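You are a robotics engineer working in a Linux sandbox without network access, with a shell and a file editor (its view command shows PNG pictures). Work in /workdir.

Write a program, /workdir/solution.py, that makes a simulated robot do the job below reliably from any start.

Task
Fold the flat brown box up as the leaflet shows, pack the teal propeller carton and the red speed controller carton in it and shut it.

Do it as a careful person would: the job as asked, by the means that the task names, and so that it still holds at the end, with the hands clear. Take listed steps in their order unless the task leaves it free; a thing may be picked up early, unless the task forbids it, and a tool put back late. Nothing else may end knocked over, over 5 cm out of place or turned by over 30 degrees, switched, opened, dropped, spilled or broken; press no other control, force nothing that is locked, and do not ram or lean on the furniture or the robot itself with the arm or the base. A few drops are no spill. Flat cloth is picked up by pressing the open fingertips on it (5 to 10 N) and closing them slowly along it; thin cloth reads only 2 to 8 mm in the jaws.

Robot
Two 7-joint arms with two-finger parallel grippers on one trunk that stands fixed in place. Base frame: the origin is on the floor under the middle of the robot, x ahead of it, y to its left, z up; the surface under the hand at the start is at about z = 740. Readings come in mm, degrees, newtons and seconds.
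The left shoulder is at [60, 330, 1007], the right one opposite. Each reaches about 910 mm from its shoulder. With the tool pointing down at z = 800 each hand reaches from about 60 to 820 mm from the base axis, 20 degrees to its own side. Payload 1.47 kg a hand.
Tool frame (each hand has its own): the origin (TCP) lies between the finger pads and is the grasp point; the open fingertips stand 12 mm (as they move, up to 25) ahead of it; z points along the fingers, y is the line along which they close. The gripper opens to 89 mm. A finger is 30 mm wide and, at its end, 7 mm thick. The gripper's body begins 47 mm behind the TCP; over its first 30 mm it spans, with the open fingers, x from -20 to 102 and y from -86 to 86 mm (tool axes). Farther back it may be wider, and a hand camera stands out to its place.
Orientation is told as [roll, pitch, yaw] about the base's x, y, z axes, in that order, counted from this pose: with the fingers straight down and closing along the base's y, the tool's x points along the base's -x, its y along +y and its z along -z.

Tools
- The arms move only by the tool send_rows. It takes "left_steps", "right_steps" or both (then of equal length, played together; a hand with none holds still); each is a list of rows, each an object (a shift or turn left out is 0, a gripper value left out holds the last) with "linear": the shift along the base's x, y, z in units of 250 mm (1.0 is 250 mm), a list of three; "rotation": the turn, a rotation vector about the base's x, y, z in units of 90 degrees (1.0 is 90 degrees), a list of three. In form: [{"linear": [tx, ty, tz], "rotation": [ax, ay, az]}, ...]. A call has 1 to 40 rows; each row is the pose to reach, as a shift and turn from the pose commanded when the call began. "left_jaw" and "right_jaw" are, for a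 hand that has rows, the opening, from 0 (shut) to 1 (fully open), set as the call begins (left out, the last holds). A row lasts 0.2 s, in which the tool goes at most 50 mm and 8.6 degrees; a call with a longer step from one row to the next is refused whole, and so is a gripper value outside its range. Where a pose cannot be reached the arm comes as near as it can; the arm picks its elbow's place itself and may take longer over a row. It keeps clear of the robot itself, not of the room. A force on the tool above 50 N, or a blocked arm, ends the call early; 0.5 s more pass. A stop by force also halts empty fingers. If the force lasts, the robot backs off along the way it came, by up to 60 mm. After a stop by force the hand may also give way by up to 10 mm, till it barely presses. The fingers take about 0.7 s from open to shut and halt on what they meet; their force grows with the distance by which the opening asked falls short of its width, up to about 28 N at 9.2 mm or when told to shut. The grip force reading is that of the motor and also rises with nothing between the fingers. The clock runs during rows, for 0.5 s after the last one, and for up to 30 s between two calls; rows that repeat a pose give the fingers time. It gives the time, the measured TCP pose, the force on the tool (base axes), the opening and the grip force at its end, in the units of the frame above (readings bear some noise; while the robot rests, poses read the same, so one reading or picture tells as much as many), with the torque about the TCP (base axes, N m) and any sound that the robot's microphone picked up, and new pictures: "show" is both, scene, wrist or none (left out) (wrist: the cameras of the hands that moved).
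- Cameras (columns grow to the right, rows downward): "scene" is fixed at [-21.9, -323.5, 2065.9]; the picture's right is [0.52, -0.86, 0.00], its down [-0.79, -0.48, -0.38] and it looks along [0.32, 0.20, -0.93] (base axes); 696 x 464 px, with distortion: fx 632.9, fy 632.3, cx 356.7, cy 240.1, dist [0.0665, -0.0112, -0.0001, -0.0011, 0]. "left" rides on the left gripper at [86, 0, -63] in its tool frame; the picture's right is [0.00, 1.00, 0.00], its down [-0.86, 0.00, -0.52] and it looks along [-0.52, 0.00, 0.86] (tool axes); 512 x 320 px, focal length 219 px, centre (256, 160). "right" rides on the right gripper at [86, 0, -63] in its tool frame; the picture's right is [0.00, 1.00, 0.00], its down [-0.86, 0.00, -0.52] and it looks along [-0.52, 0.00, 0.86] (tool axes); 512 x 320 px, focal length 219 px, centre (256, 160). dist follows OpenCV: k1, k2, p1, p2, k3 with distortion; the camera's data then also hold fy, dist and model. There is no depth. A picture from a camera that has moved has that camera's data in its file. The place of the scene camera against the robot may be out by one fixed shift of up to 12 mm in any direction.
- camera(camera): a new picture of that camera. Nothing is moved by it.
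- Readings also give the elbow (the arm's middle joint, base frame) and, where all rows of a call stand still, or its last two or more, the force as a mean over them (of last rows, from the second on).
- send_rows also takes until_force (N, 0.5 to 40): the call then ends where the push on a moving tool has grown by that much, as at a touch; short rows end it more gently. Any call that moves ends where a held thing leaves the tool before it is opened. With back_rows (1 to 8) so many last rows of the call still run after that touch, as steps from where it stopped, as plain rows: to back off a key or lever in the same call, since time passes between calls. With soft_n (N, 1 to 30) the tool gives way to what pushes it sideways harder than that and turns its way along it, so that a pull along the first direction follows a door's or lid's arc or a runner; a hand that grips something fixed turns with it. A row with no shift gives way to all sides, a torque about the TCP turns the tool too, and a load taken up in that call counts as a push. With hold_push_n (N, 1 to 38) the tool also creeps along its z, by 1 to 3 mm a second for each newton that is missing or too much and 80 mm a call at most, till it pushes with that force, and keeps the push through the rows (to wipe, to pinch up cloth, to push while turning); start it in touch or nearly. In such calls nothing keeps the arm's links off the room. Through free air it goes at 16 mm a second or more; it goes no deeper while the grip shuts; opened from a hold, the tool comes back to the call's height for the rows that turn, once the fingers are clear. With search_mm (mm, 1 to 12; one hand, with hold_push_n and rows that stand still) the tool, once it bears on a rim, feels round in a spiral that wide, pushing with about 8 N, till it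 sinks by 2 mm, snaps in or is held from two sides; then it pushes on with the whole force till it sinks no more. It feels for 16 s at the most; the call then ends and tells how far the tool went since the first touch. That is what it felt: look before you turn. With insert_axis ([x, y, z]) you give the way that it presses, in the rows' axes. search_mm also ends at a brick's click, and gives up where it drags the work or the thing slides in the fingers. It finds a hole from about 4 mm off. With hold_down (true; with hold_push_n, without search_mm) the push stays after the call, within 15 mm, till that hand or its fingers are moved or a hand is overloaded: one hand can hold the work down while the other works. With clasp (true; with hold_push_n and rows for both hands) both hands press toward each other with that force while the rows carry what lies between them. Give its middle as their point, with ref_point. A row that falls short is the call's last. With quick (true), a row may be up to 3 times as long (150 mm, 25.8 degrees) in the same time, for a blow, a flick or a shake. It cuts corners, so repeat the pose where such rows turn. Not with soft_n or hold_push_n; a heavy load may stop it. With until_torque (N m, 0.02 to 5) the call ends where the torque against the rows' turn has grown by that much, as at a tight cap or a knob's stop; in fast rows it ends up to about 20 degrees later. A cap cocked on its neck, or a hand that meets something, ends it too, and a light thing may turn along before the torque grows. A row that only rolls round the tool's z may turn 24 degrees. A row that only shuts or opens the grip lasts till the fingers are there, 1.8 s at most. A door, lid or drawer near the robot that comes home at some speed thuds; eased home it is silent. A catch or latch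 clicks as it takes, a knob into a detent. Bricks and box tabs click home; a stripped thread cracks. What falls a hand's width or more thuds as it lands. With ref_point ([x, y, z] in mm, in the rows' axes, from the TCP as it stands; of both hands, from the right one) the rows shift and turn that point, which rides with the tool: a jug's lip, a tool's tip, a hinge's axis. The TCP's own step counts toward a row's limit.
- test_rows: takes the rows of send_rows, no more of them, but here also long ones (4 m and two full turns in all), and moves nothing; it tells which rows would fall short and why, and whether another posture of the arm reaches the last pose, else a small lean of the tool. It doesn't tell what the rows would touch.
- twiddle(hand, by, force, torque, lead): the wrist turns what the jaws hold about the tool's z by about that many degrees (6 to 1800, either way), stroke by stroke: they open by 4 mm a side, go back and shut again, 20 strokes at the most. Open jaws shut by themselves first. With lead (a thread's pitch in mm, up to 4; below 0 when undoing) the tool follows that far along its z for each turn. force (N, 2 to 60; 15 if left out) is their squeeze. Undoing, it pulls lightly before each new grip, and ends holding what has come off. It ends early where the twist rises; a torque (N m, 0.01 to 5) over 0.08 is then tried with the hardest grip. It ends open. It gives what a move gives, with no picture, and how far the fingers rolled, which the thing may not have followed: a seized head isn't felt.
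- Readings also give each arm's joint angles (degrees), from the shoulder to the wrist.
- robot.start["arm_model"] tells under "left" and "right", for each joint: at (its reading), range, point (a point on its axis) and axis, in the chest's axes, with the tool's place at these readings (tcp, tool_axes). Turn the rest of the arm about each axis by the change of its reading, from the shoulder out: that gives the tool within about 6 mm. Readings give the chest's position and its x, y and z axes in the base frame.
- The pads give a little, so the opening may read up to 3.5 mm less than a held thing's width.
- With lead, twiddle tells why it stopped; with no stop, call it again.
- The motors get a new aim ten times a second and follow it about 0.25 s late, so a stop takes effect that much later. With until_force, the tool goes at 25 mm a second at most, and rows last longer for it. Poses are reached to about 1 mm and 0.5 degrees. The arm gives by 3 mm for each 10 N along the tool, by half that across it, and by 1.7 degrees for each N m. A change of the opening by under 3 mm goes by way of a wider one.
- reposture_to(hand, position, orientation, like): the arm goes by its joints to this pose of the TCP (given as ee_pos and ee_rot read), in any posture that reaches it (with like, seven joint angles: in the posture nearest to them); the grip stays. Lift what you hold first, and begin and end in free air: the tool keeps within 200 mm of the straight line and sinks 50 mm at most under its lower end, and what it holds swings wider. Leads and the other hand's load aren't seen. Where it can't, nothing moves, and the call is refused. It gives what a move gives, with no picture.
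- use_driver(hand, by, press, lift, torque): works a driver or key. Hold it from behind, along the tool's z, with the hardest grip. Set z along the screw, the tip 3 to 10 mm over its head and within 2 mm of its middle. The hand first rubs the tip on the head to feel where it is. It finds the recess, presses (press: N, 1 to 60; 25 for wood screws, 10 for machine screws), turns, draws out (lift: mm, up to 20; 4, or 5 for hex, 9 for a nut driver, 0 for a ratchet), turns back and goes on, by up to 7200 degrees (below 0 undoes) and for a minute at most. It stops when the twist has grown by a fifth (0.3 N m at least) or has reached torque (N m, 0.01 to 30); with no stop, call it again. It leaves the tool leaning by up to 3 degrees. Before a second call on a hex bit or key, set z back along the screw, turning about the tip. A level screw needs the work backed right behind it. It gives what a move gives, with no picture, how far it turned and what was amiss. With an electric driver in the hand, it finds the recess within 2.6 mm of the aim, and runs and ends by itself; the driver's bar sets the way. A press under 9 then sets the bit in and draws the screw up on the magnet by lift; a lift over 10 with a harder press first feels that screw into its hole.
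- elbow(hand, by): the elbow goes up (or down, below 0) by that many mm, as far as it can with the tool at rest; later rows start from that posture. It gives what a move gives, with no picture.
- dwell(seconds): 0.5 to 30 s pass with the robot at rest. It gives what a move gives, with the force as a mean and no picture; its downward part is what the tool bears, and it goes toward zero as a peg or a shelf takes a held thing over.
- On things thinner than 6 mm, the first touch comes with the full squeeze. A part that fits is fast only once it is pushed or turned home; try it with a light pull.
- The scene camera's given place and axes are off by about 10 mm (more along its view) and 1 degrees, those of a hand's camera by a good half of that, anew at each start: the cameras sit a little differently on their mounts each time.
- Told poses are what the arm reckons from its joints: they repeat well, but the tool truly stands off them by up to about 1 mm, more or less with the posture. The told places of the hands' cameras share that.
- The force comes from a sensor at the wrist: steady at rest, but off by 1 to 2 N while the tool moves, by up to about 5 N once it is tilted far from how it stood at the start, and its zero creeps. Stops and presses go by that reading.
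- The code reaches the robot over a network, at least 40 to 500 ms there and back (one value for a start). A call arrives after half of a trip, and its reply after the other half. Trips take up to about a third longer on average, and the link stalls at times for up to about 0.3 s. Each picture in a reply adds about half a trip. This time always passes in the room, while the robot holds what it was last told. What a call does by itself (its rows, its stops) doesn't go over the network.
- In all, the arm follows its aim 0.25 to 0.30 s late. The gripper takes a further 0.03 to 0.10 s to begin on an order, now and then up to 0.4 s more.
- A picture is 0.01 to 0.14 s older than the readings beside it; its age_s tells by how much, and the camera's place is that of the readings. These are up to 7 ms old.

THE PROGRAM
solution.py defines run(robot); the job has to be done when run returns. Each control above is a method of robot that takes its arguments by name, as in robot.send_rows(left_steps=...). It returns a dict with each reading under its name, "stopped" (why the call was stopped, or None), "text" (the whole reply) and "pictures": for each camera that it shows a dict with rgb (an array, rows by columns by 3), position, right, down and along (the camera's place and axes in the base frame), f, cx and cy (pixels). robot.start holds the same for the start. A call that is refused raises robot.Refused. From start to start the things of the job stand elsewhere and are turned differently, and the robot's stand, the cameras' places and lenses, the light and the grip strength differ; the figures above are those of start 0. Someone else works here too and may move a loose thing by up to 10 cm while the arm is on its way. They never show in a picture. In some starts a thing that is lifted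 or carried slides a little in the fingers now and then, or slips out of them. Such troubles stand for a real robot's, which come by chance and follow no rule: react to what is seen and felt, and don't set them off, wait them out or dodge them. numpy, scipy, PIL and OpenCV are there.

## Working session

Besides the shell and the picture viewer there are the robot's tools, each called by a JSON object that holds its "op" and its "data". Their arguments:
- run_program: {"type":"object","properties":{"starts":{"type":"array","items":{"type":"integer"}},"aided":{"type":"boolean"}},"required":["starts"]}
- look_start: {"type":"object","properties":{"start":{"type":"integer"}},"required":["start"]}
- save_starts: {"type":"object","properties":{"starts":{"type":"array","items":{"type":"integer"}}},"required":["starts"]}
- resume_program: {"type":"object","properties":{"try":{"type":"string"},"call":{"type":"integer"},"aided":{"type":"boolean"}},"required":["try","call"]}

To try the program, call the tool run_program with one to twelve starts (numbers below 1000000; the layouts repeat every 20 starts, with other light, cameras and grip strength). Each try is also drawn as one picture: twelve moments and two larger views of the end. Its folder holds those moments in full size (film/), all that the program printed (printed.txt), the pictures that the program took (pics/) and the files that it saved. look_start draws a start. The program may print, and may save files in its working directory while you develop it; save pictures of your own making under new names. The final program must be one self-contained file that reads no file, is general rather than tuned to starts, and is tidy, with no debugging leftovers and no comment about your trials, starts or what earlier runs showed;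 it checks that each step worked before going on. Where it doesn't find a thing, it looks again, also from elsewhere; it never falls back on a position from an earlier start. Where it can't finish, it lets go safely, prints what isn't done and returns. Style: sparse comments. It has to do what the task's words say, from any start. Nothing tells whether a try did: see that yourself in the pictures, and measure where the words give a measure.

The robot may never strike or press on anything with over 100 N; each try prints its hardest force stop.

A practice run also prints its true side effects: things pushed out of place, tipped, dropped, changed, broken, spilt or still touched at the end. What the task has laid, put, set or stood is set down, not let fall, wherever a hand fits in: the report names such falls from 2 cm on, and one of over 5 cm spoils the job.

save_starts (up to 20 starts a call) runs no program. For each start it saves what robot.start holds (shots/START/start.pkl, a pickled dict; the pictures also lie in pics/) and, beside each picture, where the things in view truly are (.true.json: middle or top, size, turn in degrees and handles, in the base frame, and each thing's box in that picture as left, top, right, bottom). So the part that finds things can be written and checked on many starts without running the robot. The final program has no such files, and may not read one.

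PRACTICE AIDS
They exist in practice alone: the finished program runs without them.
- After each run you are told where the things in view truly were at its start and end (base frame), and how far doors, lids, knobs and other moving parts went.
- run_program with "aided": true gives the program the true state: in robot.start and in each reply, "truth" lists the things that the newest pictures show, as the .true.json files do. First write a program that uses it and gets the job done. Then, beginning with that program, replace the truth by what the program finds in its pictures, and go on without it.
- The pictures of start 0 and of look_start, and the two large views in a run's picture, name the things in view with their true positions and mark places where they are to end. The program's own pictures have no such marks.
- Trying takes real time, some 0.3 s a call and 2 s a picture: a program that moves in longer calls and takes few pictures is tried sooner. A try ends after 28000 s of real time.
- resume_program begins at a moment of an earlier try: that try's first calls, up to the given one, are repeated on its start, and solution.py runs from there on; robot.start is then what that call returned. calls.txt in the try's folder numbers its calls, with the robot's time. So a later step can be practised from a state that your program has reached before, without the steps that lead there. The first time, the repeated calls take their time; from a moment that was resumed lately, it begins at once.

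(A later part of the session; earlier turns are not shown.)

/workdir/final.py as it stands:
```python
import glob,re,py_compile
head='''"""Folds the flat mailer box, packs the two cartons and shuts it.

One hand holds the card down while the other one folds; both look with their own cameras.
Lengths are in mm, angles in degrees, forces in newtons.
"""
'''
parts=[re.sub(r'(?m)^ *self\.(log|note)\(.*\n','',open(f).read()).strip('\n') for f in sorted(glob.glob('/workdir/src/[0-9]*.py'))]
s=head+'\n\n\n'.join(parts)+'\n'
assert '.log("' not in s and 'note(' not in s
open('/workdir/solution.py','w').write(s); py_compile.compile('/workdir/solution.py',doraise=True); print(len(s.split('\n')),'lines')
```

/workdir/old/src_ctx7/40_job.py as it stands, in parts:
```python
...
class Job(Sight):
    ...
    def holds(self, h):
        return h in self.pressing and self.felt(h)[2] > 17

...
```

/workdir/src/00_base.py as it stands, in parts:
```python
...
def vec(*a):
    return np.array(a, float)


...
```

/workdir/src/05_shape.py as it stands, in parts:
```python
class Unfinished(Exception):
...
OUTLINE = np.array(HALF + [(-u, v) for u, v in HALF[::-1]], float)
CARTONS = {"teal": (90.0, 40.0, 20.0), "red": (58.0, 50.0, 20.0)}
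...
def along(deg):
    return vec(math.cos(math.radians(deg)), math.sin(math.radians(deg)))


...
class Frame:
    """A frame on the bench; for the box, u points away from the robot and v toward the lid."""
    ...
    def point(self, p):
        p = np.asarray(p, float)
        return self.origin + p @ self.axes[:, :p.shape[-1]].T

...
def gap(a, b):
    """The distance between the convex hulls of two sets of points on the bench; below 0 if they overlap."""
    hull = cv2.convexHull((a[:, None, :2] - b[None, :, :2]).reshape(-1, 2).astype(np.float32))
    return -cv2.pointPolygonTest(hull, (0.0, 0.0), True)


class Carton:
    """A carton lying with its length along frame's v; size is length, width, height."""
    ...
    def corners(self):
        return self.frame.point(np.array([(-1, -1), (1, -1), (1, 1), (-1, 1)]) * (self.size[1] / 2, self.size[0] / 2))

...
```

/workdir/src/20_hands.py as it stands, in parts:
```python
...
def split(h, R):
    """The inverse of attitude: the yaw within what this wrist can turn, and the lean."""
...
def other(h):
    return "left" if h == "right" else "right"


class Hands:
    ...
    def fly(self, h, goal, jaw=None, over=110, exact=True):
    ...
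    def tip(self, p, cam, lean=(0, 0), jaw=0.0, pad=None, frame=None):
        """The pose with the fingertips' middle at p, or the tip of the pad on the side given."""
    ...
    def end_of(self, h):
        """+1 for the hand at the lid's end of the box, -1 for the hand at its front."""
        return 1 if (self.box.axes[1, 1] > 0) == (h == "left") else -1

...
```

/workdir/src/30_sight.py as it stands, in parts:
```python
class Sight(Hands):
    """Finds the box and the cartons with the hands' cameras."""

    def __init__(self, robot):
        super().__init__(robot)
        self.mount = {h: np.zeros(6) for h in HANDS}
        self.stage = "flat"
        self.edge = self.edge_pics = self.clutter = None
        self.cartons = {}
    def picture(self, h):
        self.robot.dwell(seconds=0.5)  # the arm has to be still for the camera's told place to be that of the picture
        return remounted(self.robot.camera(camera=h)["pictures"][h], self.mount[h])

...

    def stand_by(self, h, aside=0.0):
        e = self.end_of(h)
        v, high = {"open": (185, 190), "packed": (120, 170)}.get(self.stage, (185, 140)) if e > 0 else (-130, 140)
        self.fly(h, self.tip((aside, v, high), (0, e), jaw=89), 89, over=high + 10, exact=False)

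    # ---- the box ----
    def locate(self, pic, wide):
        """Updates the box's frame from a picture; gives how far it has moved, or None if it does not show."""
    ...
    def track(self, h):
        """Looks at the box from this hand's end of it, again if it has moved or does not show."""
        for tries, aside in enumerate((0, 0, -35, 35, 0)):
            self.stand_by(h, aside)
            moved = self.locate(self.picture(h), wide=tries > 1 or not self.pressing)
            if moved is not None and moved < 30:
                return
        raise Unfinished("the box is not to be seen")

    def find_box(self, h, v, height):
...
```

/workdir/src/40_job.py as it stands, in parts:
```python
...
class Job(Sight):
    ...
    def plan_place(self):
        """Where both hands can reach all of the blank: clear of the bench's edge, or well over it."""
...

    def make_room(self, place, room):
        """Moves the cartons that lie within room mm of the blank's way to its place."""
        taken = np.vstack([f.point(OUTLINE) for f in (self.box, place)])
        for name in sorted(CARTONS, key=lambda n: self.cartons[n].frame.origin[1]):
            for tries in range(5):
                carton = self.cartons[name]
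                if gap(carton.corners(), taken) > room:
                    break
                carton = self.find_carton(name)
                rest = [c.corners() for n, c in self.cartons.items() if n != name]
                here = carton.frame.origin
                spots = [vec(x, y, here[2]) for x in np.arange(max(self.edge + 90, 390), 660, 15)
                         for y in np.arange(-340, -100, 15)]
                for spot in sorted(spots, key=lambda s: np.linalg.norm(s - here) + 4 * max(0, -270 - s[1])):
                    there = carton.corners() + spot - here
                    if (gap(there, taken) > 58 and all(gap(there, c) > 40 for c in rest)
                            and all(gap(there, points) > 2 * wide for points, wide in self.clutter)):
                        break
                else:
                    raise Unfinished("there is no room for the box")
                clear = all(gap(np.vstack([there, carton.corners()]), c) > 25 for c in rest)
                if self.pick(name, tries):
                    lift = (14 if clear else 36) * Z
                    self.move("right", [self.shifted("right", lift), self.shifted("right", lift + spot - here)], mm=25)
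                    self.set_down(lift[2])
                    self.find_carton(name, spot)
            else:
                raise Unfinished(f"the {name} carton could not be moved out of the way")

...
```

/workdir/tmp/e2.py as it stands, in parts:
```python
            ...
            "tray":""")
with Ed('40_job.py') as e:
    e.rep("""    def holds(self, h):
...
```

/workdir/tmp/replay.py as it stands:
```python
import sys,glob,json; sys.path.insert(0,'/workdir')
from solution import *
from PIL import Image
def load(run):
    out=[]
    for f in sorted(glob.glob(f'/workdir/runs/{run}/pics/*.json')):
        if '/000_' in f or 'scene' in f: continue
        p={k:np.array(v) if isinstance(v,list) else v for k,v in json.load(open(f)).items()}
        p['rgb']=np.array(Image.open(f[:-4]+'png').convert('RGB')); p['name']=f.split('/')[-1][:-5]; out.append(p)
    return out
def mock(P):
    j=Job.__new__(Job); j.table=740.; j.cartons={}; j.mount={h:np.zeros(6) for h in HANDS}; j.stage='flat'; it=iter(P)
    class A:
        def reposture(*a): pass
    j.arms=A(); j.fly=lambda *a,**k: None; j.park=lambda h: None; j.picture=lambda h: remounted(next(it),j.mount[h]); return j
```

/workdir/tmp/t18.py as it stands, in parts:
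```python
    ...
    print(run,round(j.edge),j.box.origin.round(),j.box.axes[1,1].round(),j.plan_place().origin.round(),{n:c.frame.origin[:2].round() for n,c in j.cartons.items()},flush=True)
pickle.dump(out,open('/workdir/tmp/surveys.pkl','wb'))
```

```bash
cd /workdir; cp -r src old/src_ctx10; python3 - <<'E'
import sys; sys.path.insert(0,'/workdir/tmp'); from ed import Ed
with Ed('40_job.py') as e:
    e.rep('''    def make_room(self, place, room):
''','''    def free_spot(self, carton, taken, rest):
        """The nearest spot for a carton clear of the taken ground and all else, with smaller margins if need be."""
        here = carton.frame.origin
        for tight in (0, 0.5, 1):
            spots = [vec(x, y, here[2]) for x in np.arange(max(self.edge + 90 - 24 * tight, 390), 660 + 40 * tight, 10)
                     for y in np.arange(-340, -100, 10)]
            for spot in sorted(spots, key=lambda s: np.linalg.norm(s - here) + 4 * max(0, -270 - s[1])):
                there = carton.corners() + spot - here
                if (gap(there, taken) > 58 - 10 * tight and all(gap(there, c) > 40 - 10 * tight for c in rest)
                        and all(gap(there, points) > (2 - 0.5 * tight) * wide for points, wide in self.clutter)):
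                    return spot
        raise Unfinished("there is no room for the box")

    def make_room(self, place, room):
''')
    e.rep('''                here = carton.frame.origin
                spots = [vec(x, y, here[2]) for x in np.arange(max(self.edge + 90, 390), 660, 15)
                         for y in np.arange(-340, -100, 15)]
                for spot in sorted(spots, key=lambda s: np.linalg.norm(s - here) + 4 * max(0, -270 - s[1])):
                    there = carton.corners() + spot - here
                    if (gap(there, taken) > 58 and all(gap(there, c) > 40 for c in rest)
                            and all(gap(there, points) > 2 * wide for points, wide in self.clutter)):
                        break
                else:
                    raise Unfinished("there is no room for the box")
                clear = all(gap(np.vstack([there, carton.corners()]), c) > 25 for c in rest)
''','''                here, spot = carton.frame.origin, self.free_spot(carton, taken, rest)
                clear = all(gap(np.vstack([carton.corners() + spot - here, carton.corners()]), c) > 25 for c in rest)
''')
with Ed('30_sight.py') as e:
    e.rep('''    def stand_by(self, h, aside=0.0):
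        e = self.end_of(h)
        v, high = {"open": (185, 190), "packed": (120, 170)}.get(self.stage, (185, 140)) if e > 0 else (-130, 140)
        self.fly(h, self.tip((aside, v, high), (0, e), jaw=89), 89, over=high + 10, exact=False)
''','''    def stand_by(self, h, aside=0.0, back=0.0):
        e = self.end_of(h)
        v, high = LOOKOUTS.get(self.stage, (185, 140)) if e > 0 else (-130, 140)
        self.fly(h, self.tip((aside, v + e * back, high + back), (0, e), jaw=89), 89, over=high + back + 10, exact=False)
''')
    e.rep('''        for tries, aside in enumerate((0, 0, -35, 35, 0)):
            self.stand_by(h, aside)
            moved = self.locate(self.picture(h), wide=tries > 1 or not self.pressing)
            if moved is not None and moved < 30:
                return
        raise Unfinished("the box is not to be seen")
''','''        for tries, (aside, back) in enumerate(((0, 0), (0, 0), (-35, 0), (35, 0), (-20, 20), (20, 20), (0, 0))):
            self.stand_by(h, aside, back)
            moved = self.locate(self.picture(h), wide=tries > 1 or not self.pressing)
            if moved is not None and moved < 30:
                return
        if not self.holds(other(h)):
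            raise Unfinished("the box is not to be seen")
''')
    e.rep('''class Sight(Hands):''','''LOOKOUTS = {"open": (185, 190), "lid": (203, 145), "one wing": (203, 145), "wings": (203, 145), "packed": (120, 170)}


class Sight(Hands):''')
E
python3 final.py
cat > tmp/t19.py <<'E'
from replay import *
import pickle,collections
S=pickle.load(open('/workdir/tmp/surveys.pkl','rb')); rng=np.random.default_rng(0)
seen=set()
for run,s in S.items():
    lay=int(run.split('start')[1])%20
    if lay in seen: continue
    seen.add(lay); fails=0; sp=collections.Counter()
    for n in range(25):
        j=Job.__new__(Job); j.table=740.; j.edge=s['edge']+rng.normal(0,5); d=vec(*rng.normal(0,6,2),0)
        j.box=Frame(s['box'][0]+d,s['box'][1]); j.clutter=[(p+rng.normal(0,8,2),r) for p,r in s['clutter']]
        j.cartons={k:Carton(Frame(c[0]+vec(*rng.normal(0,6,2),0),c[1]),c[2]) for k,c in s['cartons'].items()}
        if n>=15:
            k=rng.choice(list(CARTONS)); c=j.cartons[k]; o=[v for q,v in j.cartons.items() if q!=k][0]
            for _ in range(50):
                c2=Carton(Frame(c.frame.origin+vec(*along(rng.uniform(0,360))*rng.uniform(40,100),0),c.frame.axes[:,1]),c.size)
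                if gap(c2.corners(),o.corners())>15 and gap(c2.corners(),j.box.point(OUTLINE))>15 and c2.corners()[:,0].min()>j.edge+20: j.cartons[k]=c2; break
        place=j.plan_place(); taken=np.vstack([f.point(OUTLINE) for f in (j.box,place)])
        try:
            for name in sorted(CARTONS,key=lambda n:j.cartons[n].frame.origin[1]):
                c=j.cartons[name]
                if gap(c.corners(),taken)>42: continue
                spot=j.free_spot(c,taken,[o.corners() for q,o in j.cartons.items() if q!=name]); j.cartons[name]=Carton(Frame(spot,c.frame.axes[:,1]),c.size)
                sp[(name,int(spot[0]//30*30),int(spot[1]//30*30))]+=1
        except Unfinished: fails+=1; print('  fail',n,{k:c.frame.origin.round() for k,c in j.cartons.items()})
    print(lay,fails,dict(sp),flush=True)
E
cd tmp; timeout 500 python3 t19.py
```

```text
1522 lines
4 0 {('teal', 450, -270): 1}
7 0 {('teal', 600, -240): 6, ('red', 390, -240): 14, ('teal', 570, -240): 2, ('red', 420, -240): 1}
9 0 {('teal', 420, -270): 4}
14 0 {('red', 420, -180): 10, ('teal', 390, -300): 14, ('red', 450, -180): 4, ('red', 420, -210): 2, ('teal', 390, -330): 3, ('red', 450, -240): 1, ('teal', 390, -210): 8, ('red', 450, -300): 1, ('red', 480, -300): 3}
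0 0 {('red', 390, -270): 15, ('red', 420, -270): 8}
15 0 {('teal', 390, -240): 5}
1 0 {('red', 540, -240): 7, ('red', 540, -210): 8, ('red', 570, -270): 1, ('red', 390, -210): 4, ('red', 480, -240): 2, ('teal', 480, -240): 1, ('red', 390, -300): 1, ('red', 510, -240): 1}
2 0 {('red', 510, -150): 3, ('red', 510, -180): 5, ('teal', 390, -180): 1, ('red', 450, -180): 1, ('teal', 390, -210): 1}
3 0 {('red', 450, -210): 7, ('teal', 600, -180): 10, ('red', 480, -210): 14, ('teal', 600, -210): 6, ('red', 480, -240): 1, ('teal', 630, -210): 1, ('teal', 630, -180): 3}
5 0 {('red', 660, -180): 2, ('red', 480, -360): 5, ('red', 480, -270): 2, ('red', 480, -330): 3, ('red', 510, -360): 3, ('red', 480, -300): 1, ('red', 510, -330): 3, ('red', 660, -360): 1, ('red', 660, -210): 1, ('red', 510, -270): 2, ('red', 570, -270): 1, ('red', 540, -270): 1}
```

{"op": "run_program", "data": {"starts": [124,125,106,107,108,109,110,111]}}

```text
start 124: the program ran to its end; ended at 727 s after 454 calls; force stops 0; side effects: none; picture: runs/081_start124/film.png
truly, at the start (base frame, mm): flat brown box middle [411.0, 163.0, 741.0], turned 7.0 degrees; teal propeller carton middle [511.0, -212.0, 750.0], turned -48.0 degrees; flat brown box inside top [411.0, 165.0, 743.0], turned 7.0 degrees; red speed controller carton middle [391.0, -289.0, 750.0], turned 107.0 degrees; flat brown box right side middle [522.0, 176.0, 741.0], turned to 0.0 degrees (shut 90.0, open 0.0); flat brown box right front ear middle [533.0, 74.0, 741.0], turned to -0.0 degrees (shut 90.0, open 0.0); flat brown box front wall middle [423.0, 63.0, 741.0], turned to -0.0 degrees (shut 90.0, open 0.0); flat brown box right back ear middle [510.0, 276.0, 741.0], turned to 0.0 degrees (shut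 90.0, open 0.0); flat brown box wall top middle [426.0, 35.0, 741.0], turned to -0.0 degrees (shut 90.0, open 0.0); flat brown box back wall middle [400.0, 264.0, 741.0], turned to -0.0 degrees (shut 90.0, open 0.0); flat brown box inner wall middle [429.0, 8.0, 741.0], turned to -0.0 degrees (shut 90.0, open 0.0); flat brown box left side middle [301.0, 150.0, 741.0], turned to 0.0 degrees (shut 90.0, open 0.0); flat brown box left front ear middle [313.0, 49.0, 741.0], turned to -0.0 degrees (shut 90.0, open 0.0); flat brown box left back ear middle [289.0, 251.0, 741.0], turned to 0.0 degrees (shut 90.0, open 0.0); flat brown box right lid wing middle [488.0, 374.0, 741.0], turned to 0.0 degrees (shut 90.0, open 0.0); flat brown box lid middle [389.0, 359.0, 741.0], turned to 0.0 degrees (shut 90.0, open 0.0)
truly, at the end (base frame, mm): flat brown box middle [432.0, 97.0, 741.0], turned -2.0 degrees; flat brown box back wall middle [434.0, 175.0, 766.0], turned to 87.4 degrees (shut 90.0, open 0.0); flat brown box lid middle [432.0, 104.0, 791.0], turned to 92.0 degrees (shut 90.0, open 0.0); flat brown box left lid wing middle [351.0, 104.0, 772.0], turned to 92.4 degrees (shut 90.0, open 0.0); flat brown box left side middle [345.0, 100.0, 766.0], turned to 89.2 degrees (shut 90.0, open 0.0); flat brown box right side middle [519.0, 94.0, 766.0], turned to 89.2 degrees (shut 90.0, open 0.0); flat brown box wall top middle [429.0, 24.0, 791.0], turned to 80.0 degrees (shut 90.0, open 0.0); flat brown box lid flap middle [429.0, 32.0, 772.0], turned to 87.6 degrees (shut 90.0, open 0.0); flat brown box inner wall middle [429.0, 27.0, 768.0], turned to 99.0 degrees (shut 90.0, open 0.0); flat brown box front wall middle [429.0, 20.0, 766.0], turned to 89.5 degrees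 (shut 90.0, open 0.0); box leaflet middle [758.0, -14.0, 873.0], turned -74.0 degrees; landing pad middle [717.0, 520.0, 741.0], its own corners [[558.0, 687.0, 741.0], [557.0, 359.0, 741.0], [885.0, 362.0, 741.0], [775.0, 543.0, 741.0]], 88% lying open
truly, parts that move: flat brown box right side turns from 90 (shut) to 0 (open) degrees: 0 at the start, 0 to 160.1 on the way, 89.2 at the end; flat brown box right front ear turns from 90 (shut) to 0 (open) degrees: -0 at the start, -74.9 to 172.1 on the way, 89.6 at the end; flat brown box front wall turns from 90 (shut) to 0 (open) degrees: -0 at the start, -0.1 to 91.4 on the way, 89.5 at the end; flat brown box right back ear turns from 90 (shut) to 0 (open) degrees: 0 at the start, -74.9 to 172.1 on the way, 89.7 at the end; flat brown box wall top turns from 90 (shut) to 0 (open) degrees: -0 at the start, -0 to 81.2 on the way, 80 at the end; flat brown box back wall turns from 90 (shut) to 0 (open) degrees: -0 at the start, -0 to 90.6 on the way, 87.4 at the end; flat brown box inner wall turns from 90 (shut) to 0 (open) degrees: -0 at the start, -0 to 124.4 on the way, 99 at the end; flat brown box left side turns from 90 (shut) to 0 (open) degrees: 0 at the start, 0 to 160.7 on the way, 89.2 at the end
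The box is folded, packed and shut.

start 125: the program ran to its end; ended at 237 s after 161 calls; force stops 0; side effects: none; picture: runs/081_start125/film.png
truly, at the start (base frame, mm): flat brown box middle [624.0, 290.0, 741.0], turned -179.0 degrees; teal propeller carton middle [616.0, -267.0, 750.0], turned -167.0 degrees; flat brown box inside top [624.0, 289.0, 743.0], turned -179.0 degrees; red speed controller carton middle [628.0, -143.0, 750.0], turned -115.0 degrees; flat brown box right side middle [513.0, 288.0, 741.0], turned to 0.0 degrees (shut 90.0, open 0.0); flat brown box right back ear middle [515.0, 187.0, 741.0], turned to 0.0 degrees (shut 90.0, open 0.0); flat brown box right front ear middle [511.0, 390.0, 741.0], turned to -0.0 degrees (shut 90.0, open 0.0); flat brown box back wall middle [626.0, 189.0, 741.0], turned to -0.0 degrees (shut 90.0, open 0.0); flat brown box right lid wing middle [528.0, 88.0, 741.0], turned to 0.0 degrees (shut 90.0, open 0.0); flat brown box front wall middle [622.0, 392.0, 741.0], turned to -0.0 degrees (shut 90.0, open 0.0); flat brown box wall top middle [621.0, 419.0, 741.0], turned to -0.0 degrees (shut 90.0, open 0.0); flat brown box inner wall middle [620.0, 447.0, 741.0], turned to 0.0 degrees (shut 90.0, open 0.0); flat brown box lid flap middle [630.0, 2.0, 741.0], turned to 0.0 degrees (shut 90.0, open 0.0); flat brown box lid middle [628.0, 93.0, 741.0], turned to 0.0 degrees (shut 90.0, open 0.0); flat brown box left side middle [735.0, 293.0, 741.0], turned to 0.0 degrees (shut 90.0, open 0.0); flat brown box left back ear middle [737.0, 192.0, 741.0], turned to 0.0 degrees (shut 90.0, open 0.0)
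truly, at the end (base frame, mm): flat brown box middle [520.0, 287.0, 742.0], turned -179.0 degrees; teal propeller carton middle [616.0, -267.0, 750.0], turned -167.0 degrees; flat brown box inside top [520.0, 285.0, 743.0], turned -179.0 degrees; red speed controller carton middle [504.0, -333.0, 750.0], turned -115.0 degrees; flat brown box right back ear middle [412.0, 184.0, 742.0], turned to 0.0 degrees (shut 90.0, open 0.0); flat brown box back wall middle [522.0, 186.0, 742.0], turned to -0.0 degrees (shut 90.0, open 0.0); flat brown box right side middle [409.0, 285.0, 741.0], turned to -0.0 degrees (shut 90.0, open 0.0); flat brown box right lid wing middle [424.0, 84.0, 741.0], turned to 0.0 degrees (shut 90.0, open 0.0); flat brown box lid middle [524.0, 90.0, 742.0], turned to 0.0 degrees (shut 90.0, open 0.0); flat brown box right front ear middle [407.0, 387.0, 742.0], turned to 0.0 degrees (shut 90.0, open 0.0); flat brown box front wall middle [518.0, 388.0, 742.0], turned to 0.0 degrees (shut 90.0, open 0.0); flat brown box left back ear middle [633.0, 188.0, 742.0], turned to 0.0 degrees (shut 90.0, open 0.0); flat brown box left side middle [632.0, 289.0, 742.0], turned to -0.1 degrees (shut 90.0, open 0.0); flat brown box wall top middle [518.0, 416.0, 742.0], turned to 0.0 degrees (shut 90.0, open 0.0); flat brown box left lid wing middle [625.0, 89.0, 742.0], turned to 0.0 degrees (shut 90.0, open 0.0); flat brown box inner wall middle [517.0, 443.0, 742.0], turned to 0.0 degrees (shut 90.0, open 0.0)
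truly, parts that move: flat brown box right side turns from 90 (shut) to 0 (open) degrees: 0 at the start, 0 to 0 on the way, -0 at the end; flat brown box right back ear turns from 90 (shut) to 0 (open) degrees: 0 at the start, 0 to 0 on the way, 0 at the end; flat brown box right front ear turns from 90 (shut) to 0 (open) degrees: -0 at the start, -0 to -0 on the way, 0 at the end; flat brown box back wall turns from 90 (shut) to 0 (open) degrees: -0 at the start, -0 to -0 on the way, -0 at the end; flat brown box right lid wing turns from 90 (shut) to 0 (open) degrees: 0 at the start, 0 to 0 on the way, 0 at the end; flat brown box front wall turns from 90 (shut) to 0 (open) degrees: -0 at the start, -0 to -0 on the way, 0 at the end; flat brown box wall top turns from 90 (shut) to 0 (open) degrees: -0 at the start, -0 to -0 on the way, 0 at the end; flat brown box inner wall turns from 90 (shut) to 0 (open) degrees: 0 at the start, 0 to 0 on the way, 0 at the end
Stopped: the blank could not be pushed to where both hands reach it. Not done: make room, raise the sides, turn the ears in, raise and lock the front wall, raise the back wall, fold the lid's wings and flap, pack the cartons, shut the lid.

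start 106: the program ran to its end; ended at 850 s after 513 calls; force stops 0; side effects: none; picture: runs/081_start106/film.png
truly, at the start (base frame, mm): flat brown box middle [604.0, 266.0, 742.0], turned -6.0 degrees; teal propeller carton middle [478.0, -115.0, 750.0], turned -86.0 degrees; flat brown box inside top [604.0, 267.0, 743.0], turned -6.0 degrees; red speed controller carton middle [740.0, -172.0, 750.0], turned 77.0 degrees; flat brown box left back ear middle [504.0, 377.0, 741.0], turned to 0.0 degrees (shut 90.0, open 0.0); flat brown box back wall middle [615.0, 366.0, 742.0], turned to 0.1 degrees (shut 90.0, open 0.0); flat brown box left side middle [493.0, 277.0, 742.0], turned to 0.0 degrees (shut 90.0, open 0.0); flat brown box left lid wing middle [525.0, 475.0, 742.0], turned to -0.0 degrees (shut 90.0, open 0.0); flat brown box lid middle [625.0, 462.0, 742.0], turned to 0.2 degrees (shut 90.0, open 0.0); flat brown box right back ear middle [725.0, 354.0, 741.0], turned to 0.0 degrees (shut 90.0, open 0.0); flat brown box left front ear middle [482.0, 175.0, 742.0], turned to -0.0 degrees (shut 90.0, open 0.0); flat brown box front wall middle [593.0, 165.0, 742.0], turned to -0.0 degrees (shut 90.0, open 0.0); flat brown box right side middle [714.0, 254.0, 742.0], turned to 0.0 degrees (shut 90.0, open 0.0); flat brown box right lid wing middle [725.0, 454.0, 742.0], turned to -0.0 degrees (shut 90.0, open 0.0); flat brown box wall top middle [590.0, 137.0, 742.0], turned to 0.0 degrees (shut 90.0, open 0.0); flat brown box lid flap middle [635.0, 553.0, 742.0], turned to 0.0 degrees (shut 90.0, open 0.0)
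truly, at the end (base frame, mm): flat brown box middle [461.0, 96.0, 741.0], turned -1.0 degrees; flat brown box back wall middle [462.0, 173.0, 766.0], turned to 87.5 degrees (shut 90.0, open 0.0); flat brown box lid middle [461.0, 103.0, 791.0], turned to 91.8 degrees (shut 90.0, open 0.0); flat brown box left lid wing middle [378.0, 101.0, 773.0], turned to 88.3 degrees (shut 90.0, open 0.0); flat brown box left side middle [374.0, 97.0, 766.0], turned to 89.1 degrees (shut 90.0, open 0.0); flat brown box right side middle [548.0, 94.0, 766.0], turned to 89.1 degrees (shut 90.0, open 0.0); flat brown box wall top middle [460.0, 22.0, 791.0], turned to 78.8 degrees (shut 90.0, open 0.0); flat brown box lid flap middle [460.0, 30.0, 772.0], turned to 87.8 degrees (shut 90.0, open 0.0); flat brown box inner wall middle [460.0, 26.0, 768.0], turned to 100.2 degrees (shut 90.0, open 0.0); flat brown box front wall middle [460.0, 19.0, 766.0], turned to 89.5 degrees (shut 90.0, open 0.0)
truly, parts that move: flat brown box left back ear turns from 90 (shut) to 0 (open) degrees: 0 at the start, -41.9 to 172.1 on the way, 90.8 at the end; flat brown box back wall turns from 90 (shut) to 0 (open) degrees: 0.1 at the start, -0 to 90.6 on the way, 87.5 at the end; flat brown box left side turns from 90 (shut) to 0 (open) degrees: 0 at the start, -1.1 to 151 on the way, 89.1 at the end; flat brown box left lid wing turns from 90 (shut) to 0 (open) degrees: -0 at the start, -0.5 to 169.2 on the way, 88.3 at the end; flat brown box lid turns from 90 (shut) to 0 (open) degrees: 0.2 at the start, -1.1 to 91.8 on the way, 91.8 at the end; flat brown box right back ear turns from 90 (shut) to 0 (open) degrees: 0 at the start, -75.7 to 172.1 on the way, 90.9 at the end; flat brown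 box left front ear turns from 90 (shut) to 0 (open) degrees: -0 at the start, -41.9 to 172.1 on the way, 89.6 at the end; flat brown box front wall turns from 90 (shut) to 0 (open) degrees: -0 at the start, -0.2 to 92.2 on the way, 89.5 at the end
The box is folded, packed and shut.

start 107: the program ran to its end; ended at 1003 s after 492 calls; force stops 0; side effects: none; picture: runs/081_start107/film.png
truly, at the start (base frame, mm): flat brown box middle [454.0, 142.0, 741.0], turned -152.0 degrees; teal propeller carton middle [604.0, -225.0, 750.0], turned -118.0 degrees; flat brown box inside top [455.0, 141.0, 743.0], turned -152.0 degrees; red speed controller carton middle [378.0, -196.0, 750.0], turned 174.0 degrees; flat brown box right lid wing middle [460.0, -82.0, 741.0], turned to 0.0 degrees (shut 90.0, open 0.0); flat brown box front wall middle [406.0, 232.0, 741.0], turned to -0.0 degrees (shut 90.0, open 0.0); flat brown box lid flap middle [591.0, -112.0, 741.0], turned to 0.0 degrees (shut 90.0, open 0.0); flat brown box right back ear middle [404.0, 1.0, 741.0], turned to 0.0 degrees (shut 90.0, open 0.0); flat brown box wall top middle [393.0, 256.0, 741.0], turned to -0.0 degrees (shut 90.0, open 0.0); flat brown box right side middle [356.0, 90.0, 741.0], turned to 0.0 degrees (shut 90.0, open 0.0); flat brown box lid middle [548.0, -31.0, 741.0], turned to 0.0 degrees (shut 90.0, open 0.0); flat brown box left side middle [552.0, 195.0, 741.0], turned to 0.0 degrees (shut 90.0, open 0.0); flat brown box back wall middle [502.0, 53.0, 741.0], turned to -0.0 degrees (shut 90.0, open 0.0); flat brown box right front ear middle [308.0, 180.0, 741.0], turned to -0.0 degrees (shut 90.0, open 0.0); flat brown box inner wall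 middle [380.0, 280.0, 741.0], turned to 0.0 degrees (shut 90.0, open 0.0); flat brown box left front ear middle [504.0, 285.0, 741.0], turned to -0.0 degrees (shut 90.0, open 0.0)
truly, at the end (base frame, mm): flat brown box middle [481.0, 181.0, 741.0], turned -179.0 degrees; flat brown box inside top [481.0, 180.0, 743.0], turned -179.0 degrees; flat brown box back wall middle [482.0, 104.0, 766.0], turned to 87.5 degrees (shut 90.0, open 0.0); flat brown box right back ear middle [423.0, 108.0, 766.0], turned to 90.9 degrees (shut 90.0, open 0.0); flat brown box left back ear middle [542.0, 109.0, 766.0], turned to 90.9 degrees (shut 90.0, open 0.0); flat brown box lid middle [481.0, 174.0, 791.0], turned to 91.9 degrees (shut 90.0, open 0.0); flat brown box right lid wing middle [401.0, 176.0, 773.0], turned to 95.0 degrees (shut 90.0, open 0.0); flat brown box left lid wing middle [562.0, 179.0, 773.0], turned to 94.9 degrees (shut 90.0, open 0.0); flat brown box right side middle [394.0, 180.0, 766.0], turned to 89.1 degrees (shut 90.0, open 0.0); flat brown box left side middle [568.0, 183.0, 766.0], turned to 89.1 degrees (shut 90.0, open 0.0); flat brown box wall top middle [480.0, 255.0, 791.0], turned to 79.0 degrees (shut 90.0, open 0.0); flat brown box right front ear middle [423.0, 254.0, 766.0], turned to 89.6 degrees (shut 90.0, open 0.0); flat brown box front wall middle [480.0, 258.0, 766.0], turned to 89.5 degrees (shut 90.0, open 0.0); flat brown box inner wall middle [480.0, 251.0, 768.0], turned to 100.0 degrees (shut 90.0, open 0.0); flat brown box lid flap middle [480.0, 247.0, 772.0], turned to 87.7 degrees (shut 90.0, open 0.0); flat brown box left front ear middle [538.0, 256.0, 766.0], turned to 89.6 degrees (shut 90.0, open 0.0)
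truly, parts that move: flat brown box right lid wing turns from 90 (shut) to 0 (open) degrees: 0 at the start, 0 to 172 on the way, 95 at the end; flat brown box front wall turns from 90 (shut) to 0 (open) degrees: -0 at the start, -0.1 to 91.6 on the way, 89.5 at the end; flat brown box lid flap turns from 90 (shut) to 0 (open) degrees: 0 at the start, -0.9 to 136.4 on the way, 87.7 at the end; flat brown box right back ear turns from 90 (shut) to 0 (open) degrees: 0 at the start, -76.8 to 172.1 on the way, 90.9 at the end; flat brown box wall top turns from 90 (shut) to 0 (open) degrees: -0 at the start, -0 to 80.7 on the way, 79 at the end; flat brown box right side turns from 90 (shut) to 0 (open) degrees: 0 at the start, -0.1 to 160.6 on the way, 89.1 at the end; flat brown box lid turns from 90 (shut) to 0 (open) degrees: 0 at the start, -0.8 to 91.9 on the way, 91.9 at the end; flat brown box left side turns from 90 (shut) to 0 (open) degrees: 0 at the start, 0 to 159.9 on the way, 89.1 at the end
The box is folded, packed and shut.

start 108: the program ran to its end; ended at 888 s after 514 calls; force stops 0; side effects: none; picture: runs/081_start108/film.png
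truly, at the start (base frame, mm): flat brown box middle [485.0, 188.0, 741.0], turned -176.0 degrees; teal propeller carton middle [389.0, -320.0, 750.0], turned -37.0 degrees; flat brown box inside top [485.0, 186.0, 743.0], turned -176.0 degrees; red speed controller carton middle [493.0, -232.0, 750.0], turned 114.0 degrees; flat brown box right side middle [374.0, 181.0, 741.0], turned to 0.0 degrees (shut 90.0, open 0.0); flat brown box right front ear middle [368.0, 283.0, 741.0], turned to -0.0 degrees (shut 90.0, open 0.0); flat brown box front wall middle [479.0, 289.0, 741.0], turned to -0.0 degrees (shut 90.0, open 0.0); flat brown box right back ear middle [381.0, 80.0, 741.0], turned to 0.0 degrees (shut 90.0, open 0.0); flat brown box back wall middle [492.0, 87.0, 741.0], turned to -0.0 degrees (shut 90.0, open 0.0); flat brown box wall top middle [477.0, 317.0, 741.0], turned to -0.0 degrees (shut 90.0, open 0.0); flat brown box inner wall middle [475.0, 344.0, 741.0], turned to 0.0 degrees (shut 90.0, open 0.0); flat brown box left side middle [596.0, 195.0, 741.0], turned to 0.0 degrees (shut 90.0, open 0.0); flat brown box left front ear middle [589.0, 297.0, 741.0], turned to -0.0 degrees (shut 90.0, open 0.0); flat brown box left back ear middle [602.0, 95.0, 741.0], turned to 0.0 degrees (shut 90.0, open 0.0); flat brown box lid flap middle [504.0, -100.0, 741.0], turned to 0.0 degrees (shut 90.0, open 0.0); flat brown box right lid wing middle [398.0, -19.0, 741.0], turned to 0.0 degrees (shut 90.0, open 0.0)
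truly, at the end (base frame, mm): flat brown box middle [438.0, 193.0, 741.0], turned 179.0 degrees; flat brown box inside top [438.0, 192.0, 743.0], turned 179.0 degrees; flat brown box back wall middle [436.0, 116.0, 766.0], turned to 87.5 degrees (shut 90.0, open 0.0); flat brown box right back ear middle [377.0, 122.0, 766.0], turned to 90.7 degrees (shut 90.0, open 0.0); flat brown box left back ear middle [496.0, 119.0, 766.0], turned to 90.7 degrees (shut 90.0, open 0.0); flat brown box lid middle [438.0, 186.0, 791.0], turned to 91.9 degrees (shut 90.0, open 0.0); flat brown box wall top middle [440.0, 267.0, 791.0], turned to 78.3 degrees (shut 90.0, open 0.0); flat brown box right lid wing middle [358.0, 192.0, 773.0], turned to 94.2 degrees (shut 90.0, open 0.0); flat brown box left lid wing middle [519.0, 187.0, 773.0], turned to 93.9 degrees (shut 90.0, open 0.0); flat brown box right side middle [351.0, 195.0, 766.0], turned to 89.1 degrees (shut 90.0, open 0.0); flat brown box left side middle [525.0, 191.0, 766.0], turned to 89.1 degrees (shut 90.0, open 0.0); flat brown box front wall middle [440.0, 270.0, 766.0], turned to 89.5 degrees (shut 90.0, open 0.0); flat brown box inner wall middle [440.0, 263.0, 768.0], turned to 100.7 degrees (shut 90.0, open 0.0); flat brown box lid flap middle [440.0, 258.0, 772.0], turned to 87.7 degrees (shut 90.0, open 0.0); flat brown box right front ear middle [383.0, 268.0, 766.0], turned to 89.6 degrees (shut 90.0, open 0.0); flat brown box left front ear middle [498.0, 265.0, 766.0], turned to 89.6 degrees (shut 90.0, open 0.0)
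truly, parts that move: flat brown box right side turns from 90 (shut) to 0 (open) degrees: 0 at the start, 0 to 160.6 on the way, 89.1 at the end; flat brown box right front ear turns from 90 (shut) to 0 (open) degrees: -0 at the start, -76.8 to 172.1 on the way, 89.6 at the end; flat brown box front wall turns from 90 (shut) to 0 (open) degrees: -0 at the start, -0.2 to 91.3 on the way, 89.5 at the end; flat brown box right back ear turns from 90 (shut) to 0 (open) degrees: 0 at the start, -76.7 to 172.1 on the way, 90.7 at the end; flat brown box back wall turns from 90 (shut) to 0 (open) degrees: -0 at the start, -0 to 90.7 on the way, 87.5 at the end; flat brown box wall top turns from 90 (shut) to 0 (open) degrees: -0 at the start, -0 to 80.8 on the way, 78.3 at the end; flat brown box inner wall turns from 90 (shut) to 0 (open) degrees: 0 at the start, 0 to 123 on the way, 100.7 at the end; flat brown box left side turns from 90 (shut) to 0 (open) degrees: 0 at the start, -0.1 to 159.7 on the way, 89.1 at the end
The box is folded, packed and shut.

start 109: the program ran to its end; ended at 887 s after 547 calls; force stops 0; side effects: none; picture: runs/081_start109/film.png
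truly, at the start (base frame, mm): flat brown box middle [470.0, 155.0, 741.0], turned -150.0 degrees; teal propeller carton middle [441.0, -232.0, 750.0], turned -133.0 degrees; flat brown box inside top [471.0, 154.0, 743.0], turned -150.0 degrees; red speed controller carton middle [688.0, -273.0, 750.0], turned 168.0 degrees; flat brown box right side middle [373.0, 100.0, 741.0], turned to 0.0 degrees (shut 90.0, open 0.0); flat brown box right front ear middle [322.0, 189.0, 741.0], turned to -0.0 degrees (shut 90.0, open 0.0); flat brown box front wall middle [419.0, 243.0, 741.0], turned to -0.0 degrees (shut 90.0, open 0.0); flat brown box right back ear middle [424.0, 13.0, 741.0], turned to 0.0 degrees (shut 90.0, open 0.0); flat brown box right lid wing middle [482.0, -69.0, 741.0], turned to 0.0 degrees (shut 90.0, open 0.0); flat brown box wall top middle [405.0, 267.0, 741.0], turned to -0.0 degrees (shut 90.0, open 0.0); flat brown box back wall middle [520.0, 67.0, 741.0], turned to -0.0 degrees (shut 90.0, open 0.0); flat brown box inner wall middle [392.0, 291.0, 741.0], turned to 0.0 degrees (shut 90.0, open 0.0); flat brown box left side middle [566.0, 211.0, 741.0], turned to 0.0 degrees (shut 90.0, open 0.0); flat brown box left front ear middle [515.0, 299.0, 741.0], turned to -0.0 degrees (shut 90.0, open 0.0); flat brown box lid middle [568.0, -16.0, 741.0], turned to 0.0 degrees (shut 90.0, open 0.0); flat brown box left back ear middle [616.0, 123.0, 741.0], turned to 0.0 degrees (shut 90.0, open 0.0)
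truly, at the end (base frame, mm): flat brown box middle [497.0, 172.0, 741.0], turned -179.0 degrees; flat brown box inside top [497.0, 170.0, 743.0], turned -179.0 degrees; flat brown box back wall middle [498.0, 94.0, 766.0], turned to 87.5 degrees (shut 90.0, open 0.0); flat brown box right back ear middle [438.0, 98.0, 766.0], turned to 89.6 degrees (shut 90.0, open 0.0); flat brown box left back ear middle [557.0, 100.0, 766.0], turned to 90.8 degrees (shut 90.0, open 0.0); flat brown box lid middle [497.0, 165.0, 791.0], turned to 91.9 degrees (shut 90.0, open 0.0); flat brown box right lid wing middle [416.0, 167.0, 773.0], turned to 93.5 degrees (shut 90.0, open 0.0); flat brown box left lid wing middle [578.0, 169.0, 773.0], turned to 92.5 degrees (shut 90.0, open 0.0); flat brown box right side middle [410.0, 171.0, 766.0], turned to 89.1 degrees (shut 90.0, open 0.0); flat brown box left side middle [584.0, 173.0, 766.0], turned to 89.1 degrees (shut 90.0, open 0.0); flat brown box wall top middle [496.0, 245.0, 791.0], turned to 78.8 degrees (shut 90.0, open 0.0); flat brown box right front ear middle [438.0, 245.0, 766.0], turned to 89.6 degrees (shut 90.0, open 0.0); flat brown box front wall middle [496.0, 249.0, 766.0], turned to 89.5 degrees (shut 90.0, open 0.0); flat brown box inner wall middle [496.0, 242.0, 768.0], turned to 100.2 degrees (shut 90.0, open 0.0); flat brown box lid flap middle [496.0, 237.0, 772.0], turned to 87.7 degrees (shut 90.0, open 0.0); flat brown box left front ear middle [553.0, 246.0, 766.0], turned to 89.6 degrees (shut 90.0, open 0.0)
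truly, parts that move: flat brown box right side turns from 90 (shut) to 0 (open) degrees: 0 at the start, -0.1 to 160.4 on the way, 89.1 at the end; flat brown box right front ear turns from 90 (shut) to 0 (open) degrees: -0 at the start, -75.9 to 172.1 on the way, 89.6 at the end; flat brown box front wall turns from 90 (shut) to 0 (open) degrees: -0 at the start, -0.2 to 91.7 on the way, 89.5 at the end; flat brown box right back ear turns from 90 (shut) to 0 (open) degrees: 0 at the start, -75.9 to 172.1 on the way, 89.6 at the end; flat brown box right lid wing turns from 90 (shut) to 0 (open) degrees: 0 at the start, 0 to 172 on the way, 93.5 at the end; flat brown box wall top turns from 90 (shut) to 0 (open) degrees: -0 at the start, -0 to 81 on the way, 78.8 at the end; flat brown box back wall turns from 90 (shut) to 0 (open) degrees: -0 at the start, -0 to 90.6 on the way, 87.5 at the end; flat brown box inner wall turns from 90 (shut) to 0 (open) degrees: 0 at the start, 0 to 123.6 on the way, 100.2 at the end
The box is folded, packed and shut.

start 110: the program ran to its end; ended at 889 s after 523 calls; force stops 1, the hardest at 50 N; side effects: none; picture: runs/081_start110/film.png
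truly, at the start (base frame, mm): flat brown box middle [530.0, 288.0, 742.0], turned -13.0 degrees; teal propeller carton middle [407.0, -48.0, 750.0], turned -139.0 degrees; flat brown box inside top [530.0, 290.0, 743.0], turned -13.0 degrees; red speed controller carton middle [522.0, -82.0, 750.0], turned 107.0 degrees; flat brown box left back ear middle [445.0, 411.0, 741.0], turned to 0.0 degrees (shut 90.0, open 0.0); flat brown box left side middle [422.0, 313.0, 742.0], turned to 0.0 degrees (shut 90.0, open 0.0); flat brown box back wall middle [553.0, 387.0, 742.0], turned to 0.1 degrees (shut 90.0, open 0.0); flat brown box left lid wing middle [477.0, 506.0, 742.0], turned to -0.0 degrees (shut 90.0, open 0.0); flat brown box left front ear middle [399.0, 213.0, 742.0], turned to -0.0 degrees (shut 90.0, open 0.0); flat brown box lid middle [574.0, 481.0, 742.0], turned to 0.2 degrees (shut 90.0, open 0.0); flat brown box front wall middle [507.0, 190.0, 742.0], turned to -0.0 degrees (shut 90.0, open 0.0); flat brown box right back ear middle [661.0, 362.0, 741.0], turned to 0.0 degrees (shut 90.0, open 0.0); flat brown box right side middle [638.0, 263.0, 742.0], turned to 0.0 degrees (shut 90.0, open 0.0); flat brown box wall top middle [501.0, 162.0, 742.0], turned to 0.0 degrees (shut 90.0, open 0.0); flat brown box inner wall middle [495.0, 136.0, 742.0], turned to 0.0 degrees (shut 90.0, open 0.0); flat brown box right lid wing middle [673.0, 461.0, 742.0], turned to -0.0 degrees (shut 90.0, open 0.0)
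truly, at the end (base frame, mm): flat brown box middle [491.0, 93.0, 741.0], turned -1.0 degrees; flat brown box back wall middle [492.0, 170.0, 766.0], turned to 87.4 degrees (shut 90.0, open 0.0); flat brown box lid middle [491.0, 100.0, 791.0], turned to 91.9 degrees (shut 90.0, open 0.0); flat brown box left side middle [404.0, 95.0, 766.0], turned to 89.2 degrees (shut 90.0, open 0.0); flat brown box right side middle [578.0, 91.0, 766.0], turned to 89.2 degrees (shut 90.0, open 0.0); flat brown box wall top middle [489.0, 19.0, 791.0], turned to 78.9 degrees (shut 90.0, open 0.0); flat brown box lid flap middle [489.0, 28.0, 772.0], turned to 87.7 degrees (shut 90.0, open 0.0); flat brown box inner wall middle [489.0, 23.0, 768.0], turned to 100.1 degrees (shut 90.0, open 0.0); flat brown box front wall middle [489.0, 16.0, 766.0], turned to 89.5 degrees (shut 90.0, open 0.0); box leaflet middle [844.0, 206.0, 873.0], turned -74.0 degrees
truly, parts that move: flat brown box left back ear turns from 90 (shut) to 0 (open) degrees: 0 at the start, -76.7 to 172 on the way, 89.6 at the end; flat brown box left side turns from 90 (shut) to 0 (open) degrees: 0 at the start, 0 to 160.6 on the way, 89.2 at the end; flat brown box back wall turns from 90 (shut) to 0 (open) degrees: 0.1 at the start, 0 to 90.6 on the way, 87.4 at the end; flat brown box left lid wing turns from 90 (shut) to 0 (open) degrees: -0 at the start, -0 to 172 on the way, 96.7 at the end; flat brown box left front ear turns from 90 (shut) to 0 (open) degrees: -0 at the start, -76.8 to 172 on the way, 89.6 at the end; flat brown box lid turns from 90 (shut) to 0 (open) degrees: 0.2 at the start, -1.1 to 91.9 on the way, 91.9 at the end; flat brown box front wall turns from 90 (shut) to 0 (open) degrees: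 -0 at the start, -0.1 to 90.9 on the way, 89.5 at the end; flat brown box right back ear turns from 90 (shut) to 0 (open) degrees: 0 at the start, -69 to 172 on the way, 89.8 at the end
The box is folded, packed and shut.

start 111: the program ran to its end; ended at 915 s after 521 calls; force stops 0; side effects: none; picture: runs/081_start111/film.png
truly, at the start (base frame, mm): flat brown box middle [393.0, 163.0, 741.0], turned -169.0 degrees; teal propeller carton middle [435.0, -232.0, 750.0], turned 38.0 degrees; flat brown box inside top [394.0, 162.0, 743.0], turned -169.0 degrees; red speed controller carton middle [320.0, -158.0, 750.0], turned -29.0 degrees; flat brown box lid flap middle [446.0, -121.0, 741.0], turned to 0.0 degrees (shut 90.0, open 0.0); flat brown box lid middle [429.0, -31.0, 741.0], turned to 0.0 degrees (shut 90.0, open 0.0); flat brown box right lid wing middle [331.0, -52.0, 741.0], turned to 0.0 degrees (shut 90.0, open 0.0); flat brown box left side middle [503.0, 184.0, 741.0], turned to 0.0 degrees (shut 90.0, open 0.0); flat brown box front wall middle [375.0, 263.0, 741.0], turned to -0.0 degrees (shut 90.0, open 0.0); flat brown box left front ear middle [484.0, 284.0, 741.0], turned to -0.0 degrees (shut 90.0, open 0.0); flat brown box wall top middle [370.0, 290.0, 741.0], turned to -0.0 degrees (shut 90.0, open 0.0); flat brown box back wall middle [412.0, 64.0, 741.0], turned to -0.0 degrees (shut 90.0, open 0.0); flat brown box left lid wing middle [529.0, -15.0, 741.0], turned to 0.0 degrees (shut 90.0, open 0.0); flat brown box inner wall middle [365.0, 317.0, 741.0], turned to 0.0 degrees (shut 90.0, open 0.0); flat brown box left back ear middle [521.0, 85.0, 741.0], turned to 0.0 degrees (shut 90.0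, open 0.0); flat brown box right side middle [284.0, 143.0, 741.0], turned to 0.0 degrees (shut 90.0, open 0.0)
truly, at the end (base frame, mm): flat brown box middle [412.0, 239.0, 741.0], turned 180.0 degrees; flat brown box inside top [412.0, 237.0, 743.0], turned 180.0 degrees; flat brown box back wall middle [412.0, 161.0, 766.0], turned to 87.5 degrees (shut 90.0, open 0.0); flat brown box right back ear middle [352.0, 166.0, 766.0], turned to 90.2 degrees (shut 90.0, open 0.0); flat brown box left back ear middle [471.0, 165.0, 766.0], turned to 90.2 degrees (shut 90.0, open 0.0); flat brown box wall top middle [412.0, 312.0, 791.0], turned to 79.1 degrees (shut 90.0, open 0.0); flat brown box lid middle [412.0, 232.0, 791.0], turned to 92.0 degrees (shut 90.0, open 0.0); flat brown box front wall middle [412.0, 316.0, 766.0], turned to 89.5 degrees (shut 90.0, open 0.0); flat brown box lid flap middle [412.0, 304.0, 772.0], turned to 87.6 degrees (shut 90.0, open 0.0); flat brown box left front ear middle [470.0, 312.0, 766.0], turned to 89.6 degrees (shut 90.0, open 0.0); flat brown box inner wall middle [412.0, 308.0, 768.0], turned to 99.9 degrees (shut 90.0, open 0.0); flat brown box right lid wing middle [330.0, 235.0, 772.0], turned to 90.5 degrees (shut 90.0, open 0.0); flat brown box left lid wing middle [493.0, 235.0, 773.0], turned to 93.0 degrees (shut 90.0, open 0.0); flat brown box right front ear middle [354.0, 312.0, 766.0], turned to 89.6 degrees (shut 90.0, open 0.0); flat brown box right side middle [325.0, 239.0, 766.0], turned to 89.1 degrees (shut 90.0, open 0.0); flat brown box left side middle [499.0, 238.0, 766.0], turned to 89.1 degrees (shut 90.0, open 0.0)
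truly, parts that move: flat brown box lid flap turns from 90 (shut) to 0 (open) degrees: 0 at the start, -1 to 134.5 on the way, 87.6 at the end; flat brown box lid turns from 90 (shut) to 0 (open) degrees: 0 at the start, -1.1 to 92 on the way, 92 at the end; flat brown box right lid wing turns from 90 (shut) to 0 (open) degrees: 0 at the start, 0 to 171.4 on the way, 90.5 at the end; flat brown box left side turns from 90 (shut) to 0 (open) degrees: 0 at the start, 0 to 160.3 on the way, 89.1 at the end; flat brown box front wall turns from 90 (shut) to 0 (open) degrees: -0 at the start, -0.2 to 92.1 on the way, 89.5 at the end; flat brown box left front ear turns from 90 (shut) to 0 (open) degrees: -0 at the start, -75.7 to 172.1 on the way, 89.6 at the end; flat brown box wall top turns from 90 (shut) to 0 (open) degrees: -0 at the start, -0 to 81.5 on the way, 79.1 at the end; flat brown box back wall turns from 90 (shut) to 0 (open) degrees: -0 at the start, -0 to 90.7 on the way, 87.5 at the end
The box is folded, packed and shut.
```

```bash
cd /workdir; sed -n 60,100p runs/081_start125/calls.txt | cut -c1-260
```

```text
60 88.9 s send_rows
61 89.9 s send_rows
62 91.1 s send_rows
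63 93.1 s send_rows
64 94.1 s dwell
65 94.2 s camera
66 98.4 s send_rows
67 100.0 s send_rows
68 101.8 s send_rows
69 102.5 s send_rows
70 103.5 s send_rows
71 104.5 s send_rows
72 106.5 s send_rows
73 107.6 s dwell
74 107.7 s camera
75 111.9 s send_rows
76 113.5 s send_rows
77 115.1 s send_rows
78 116.0 s send_rows
79 117.0 s send_rows
80 118.0 s send_rows
81 120.0 s send_rows
82 121.0 s dwell
83 121.1 s camera
84 125.4 s send_rows
85 127.0 s send_rows
86 128.6 s send_rows
87 129.4 s send_rows
88 130.4 s send_rows
89 132.2 s send_rows
90 134.9 s send_rows
91 136.0 s dwell
92 136.1 s camera
93 140.2 s send_rows
94 141.8 s send_rows
95 143.4 s send_rows
96 144.2 s send_rows
97 145.2 s send_rows
98 146.2 s send_rows
99 148.2 s send_rows
100 149.3 s dwell
```

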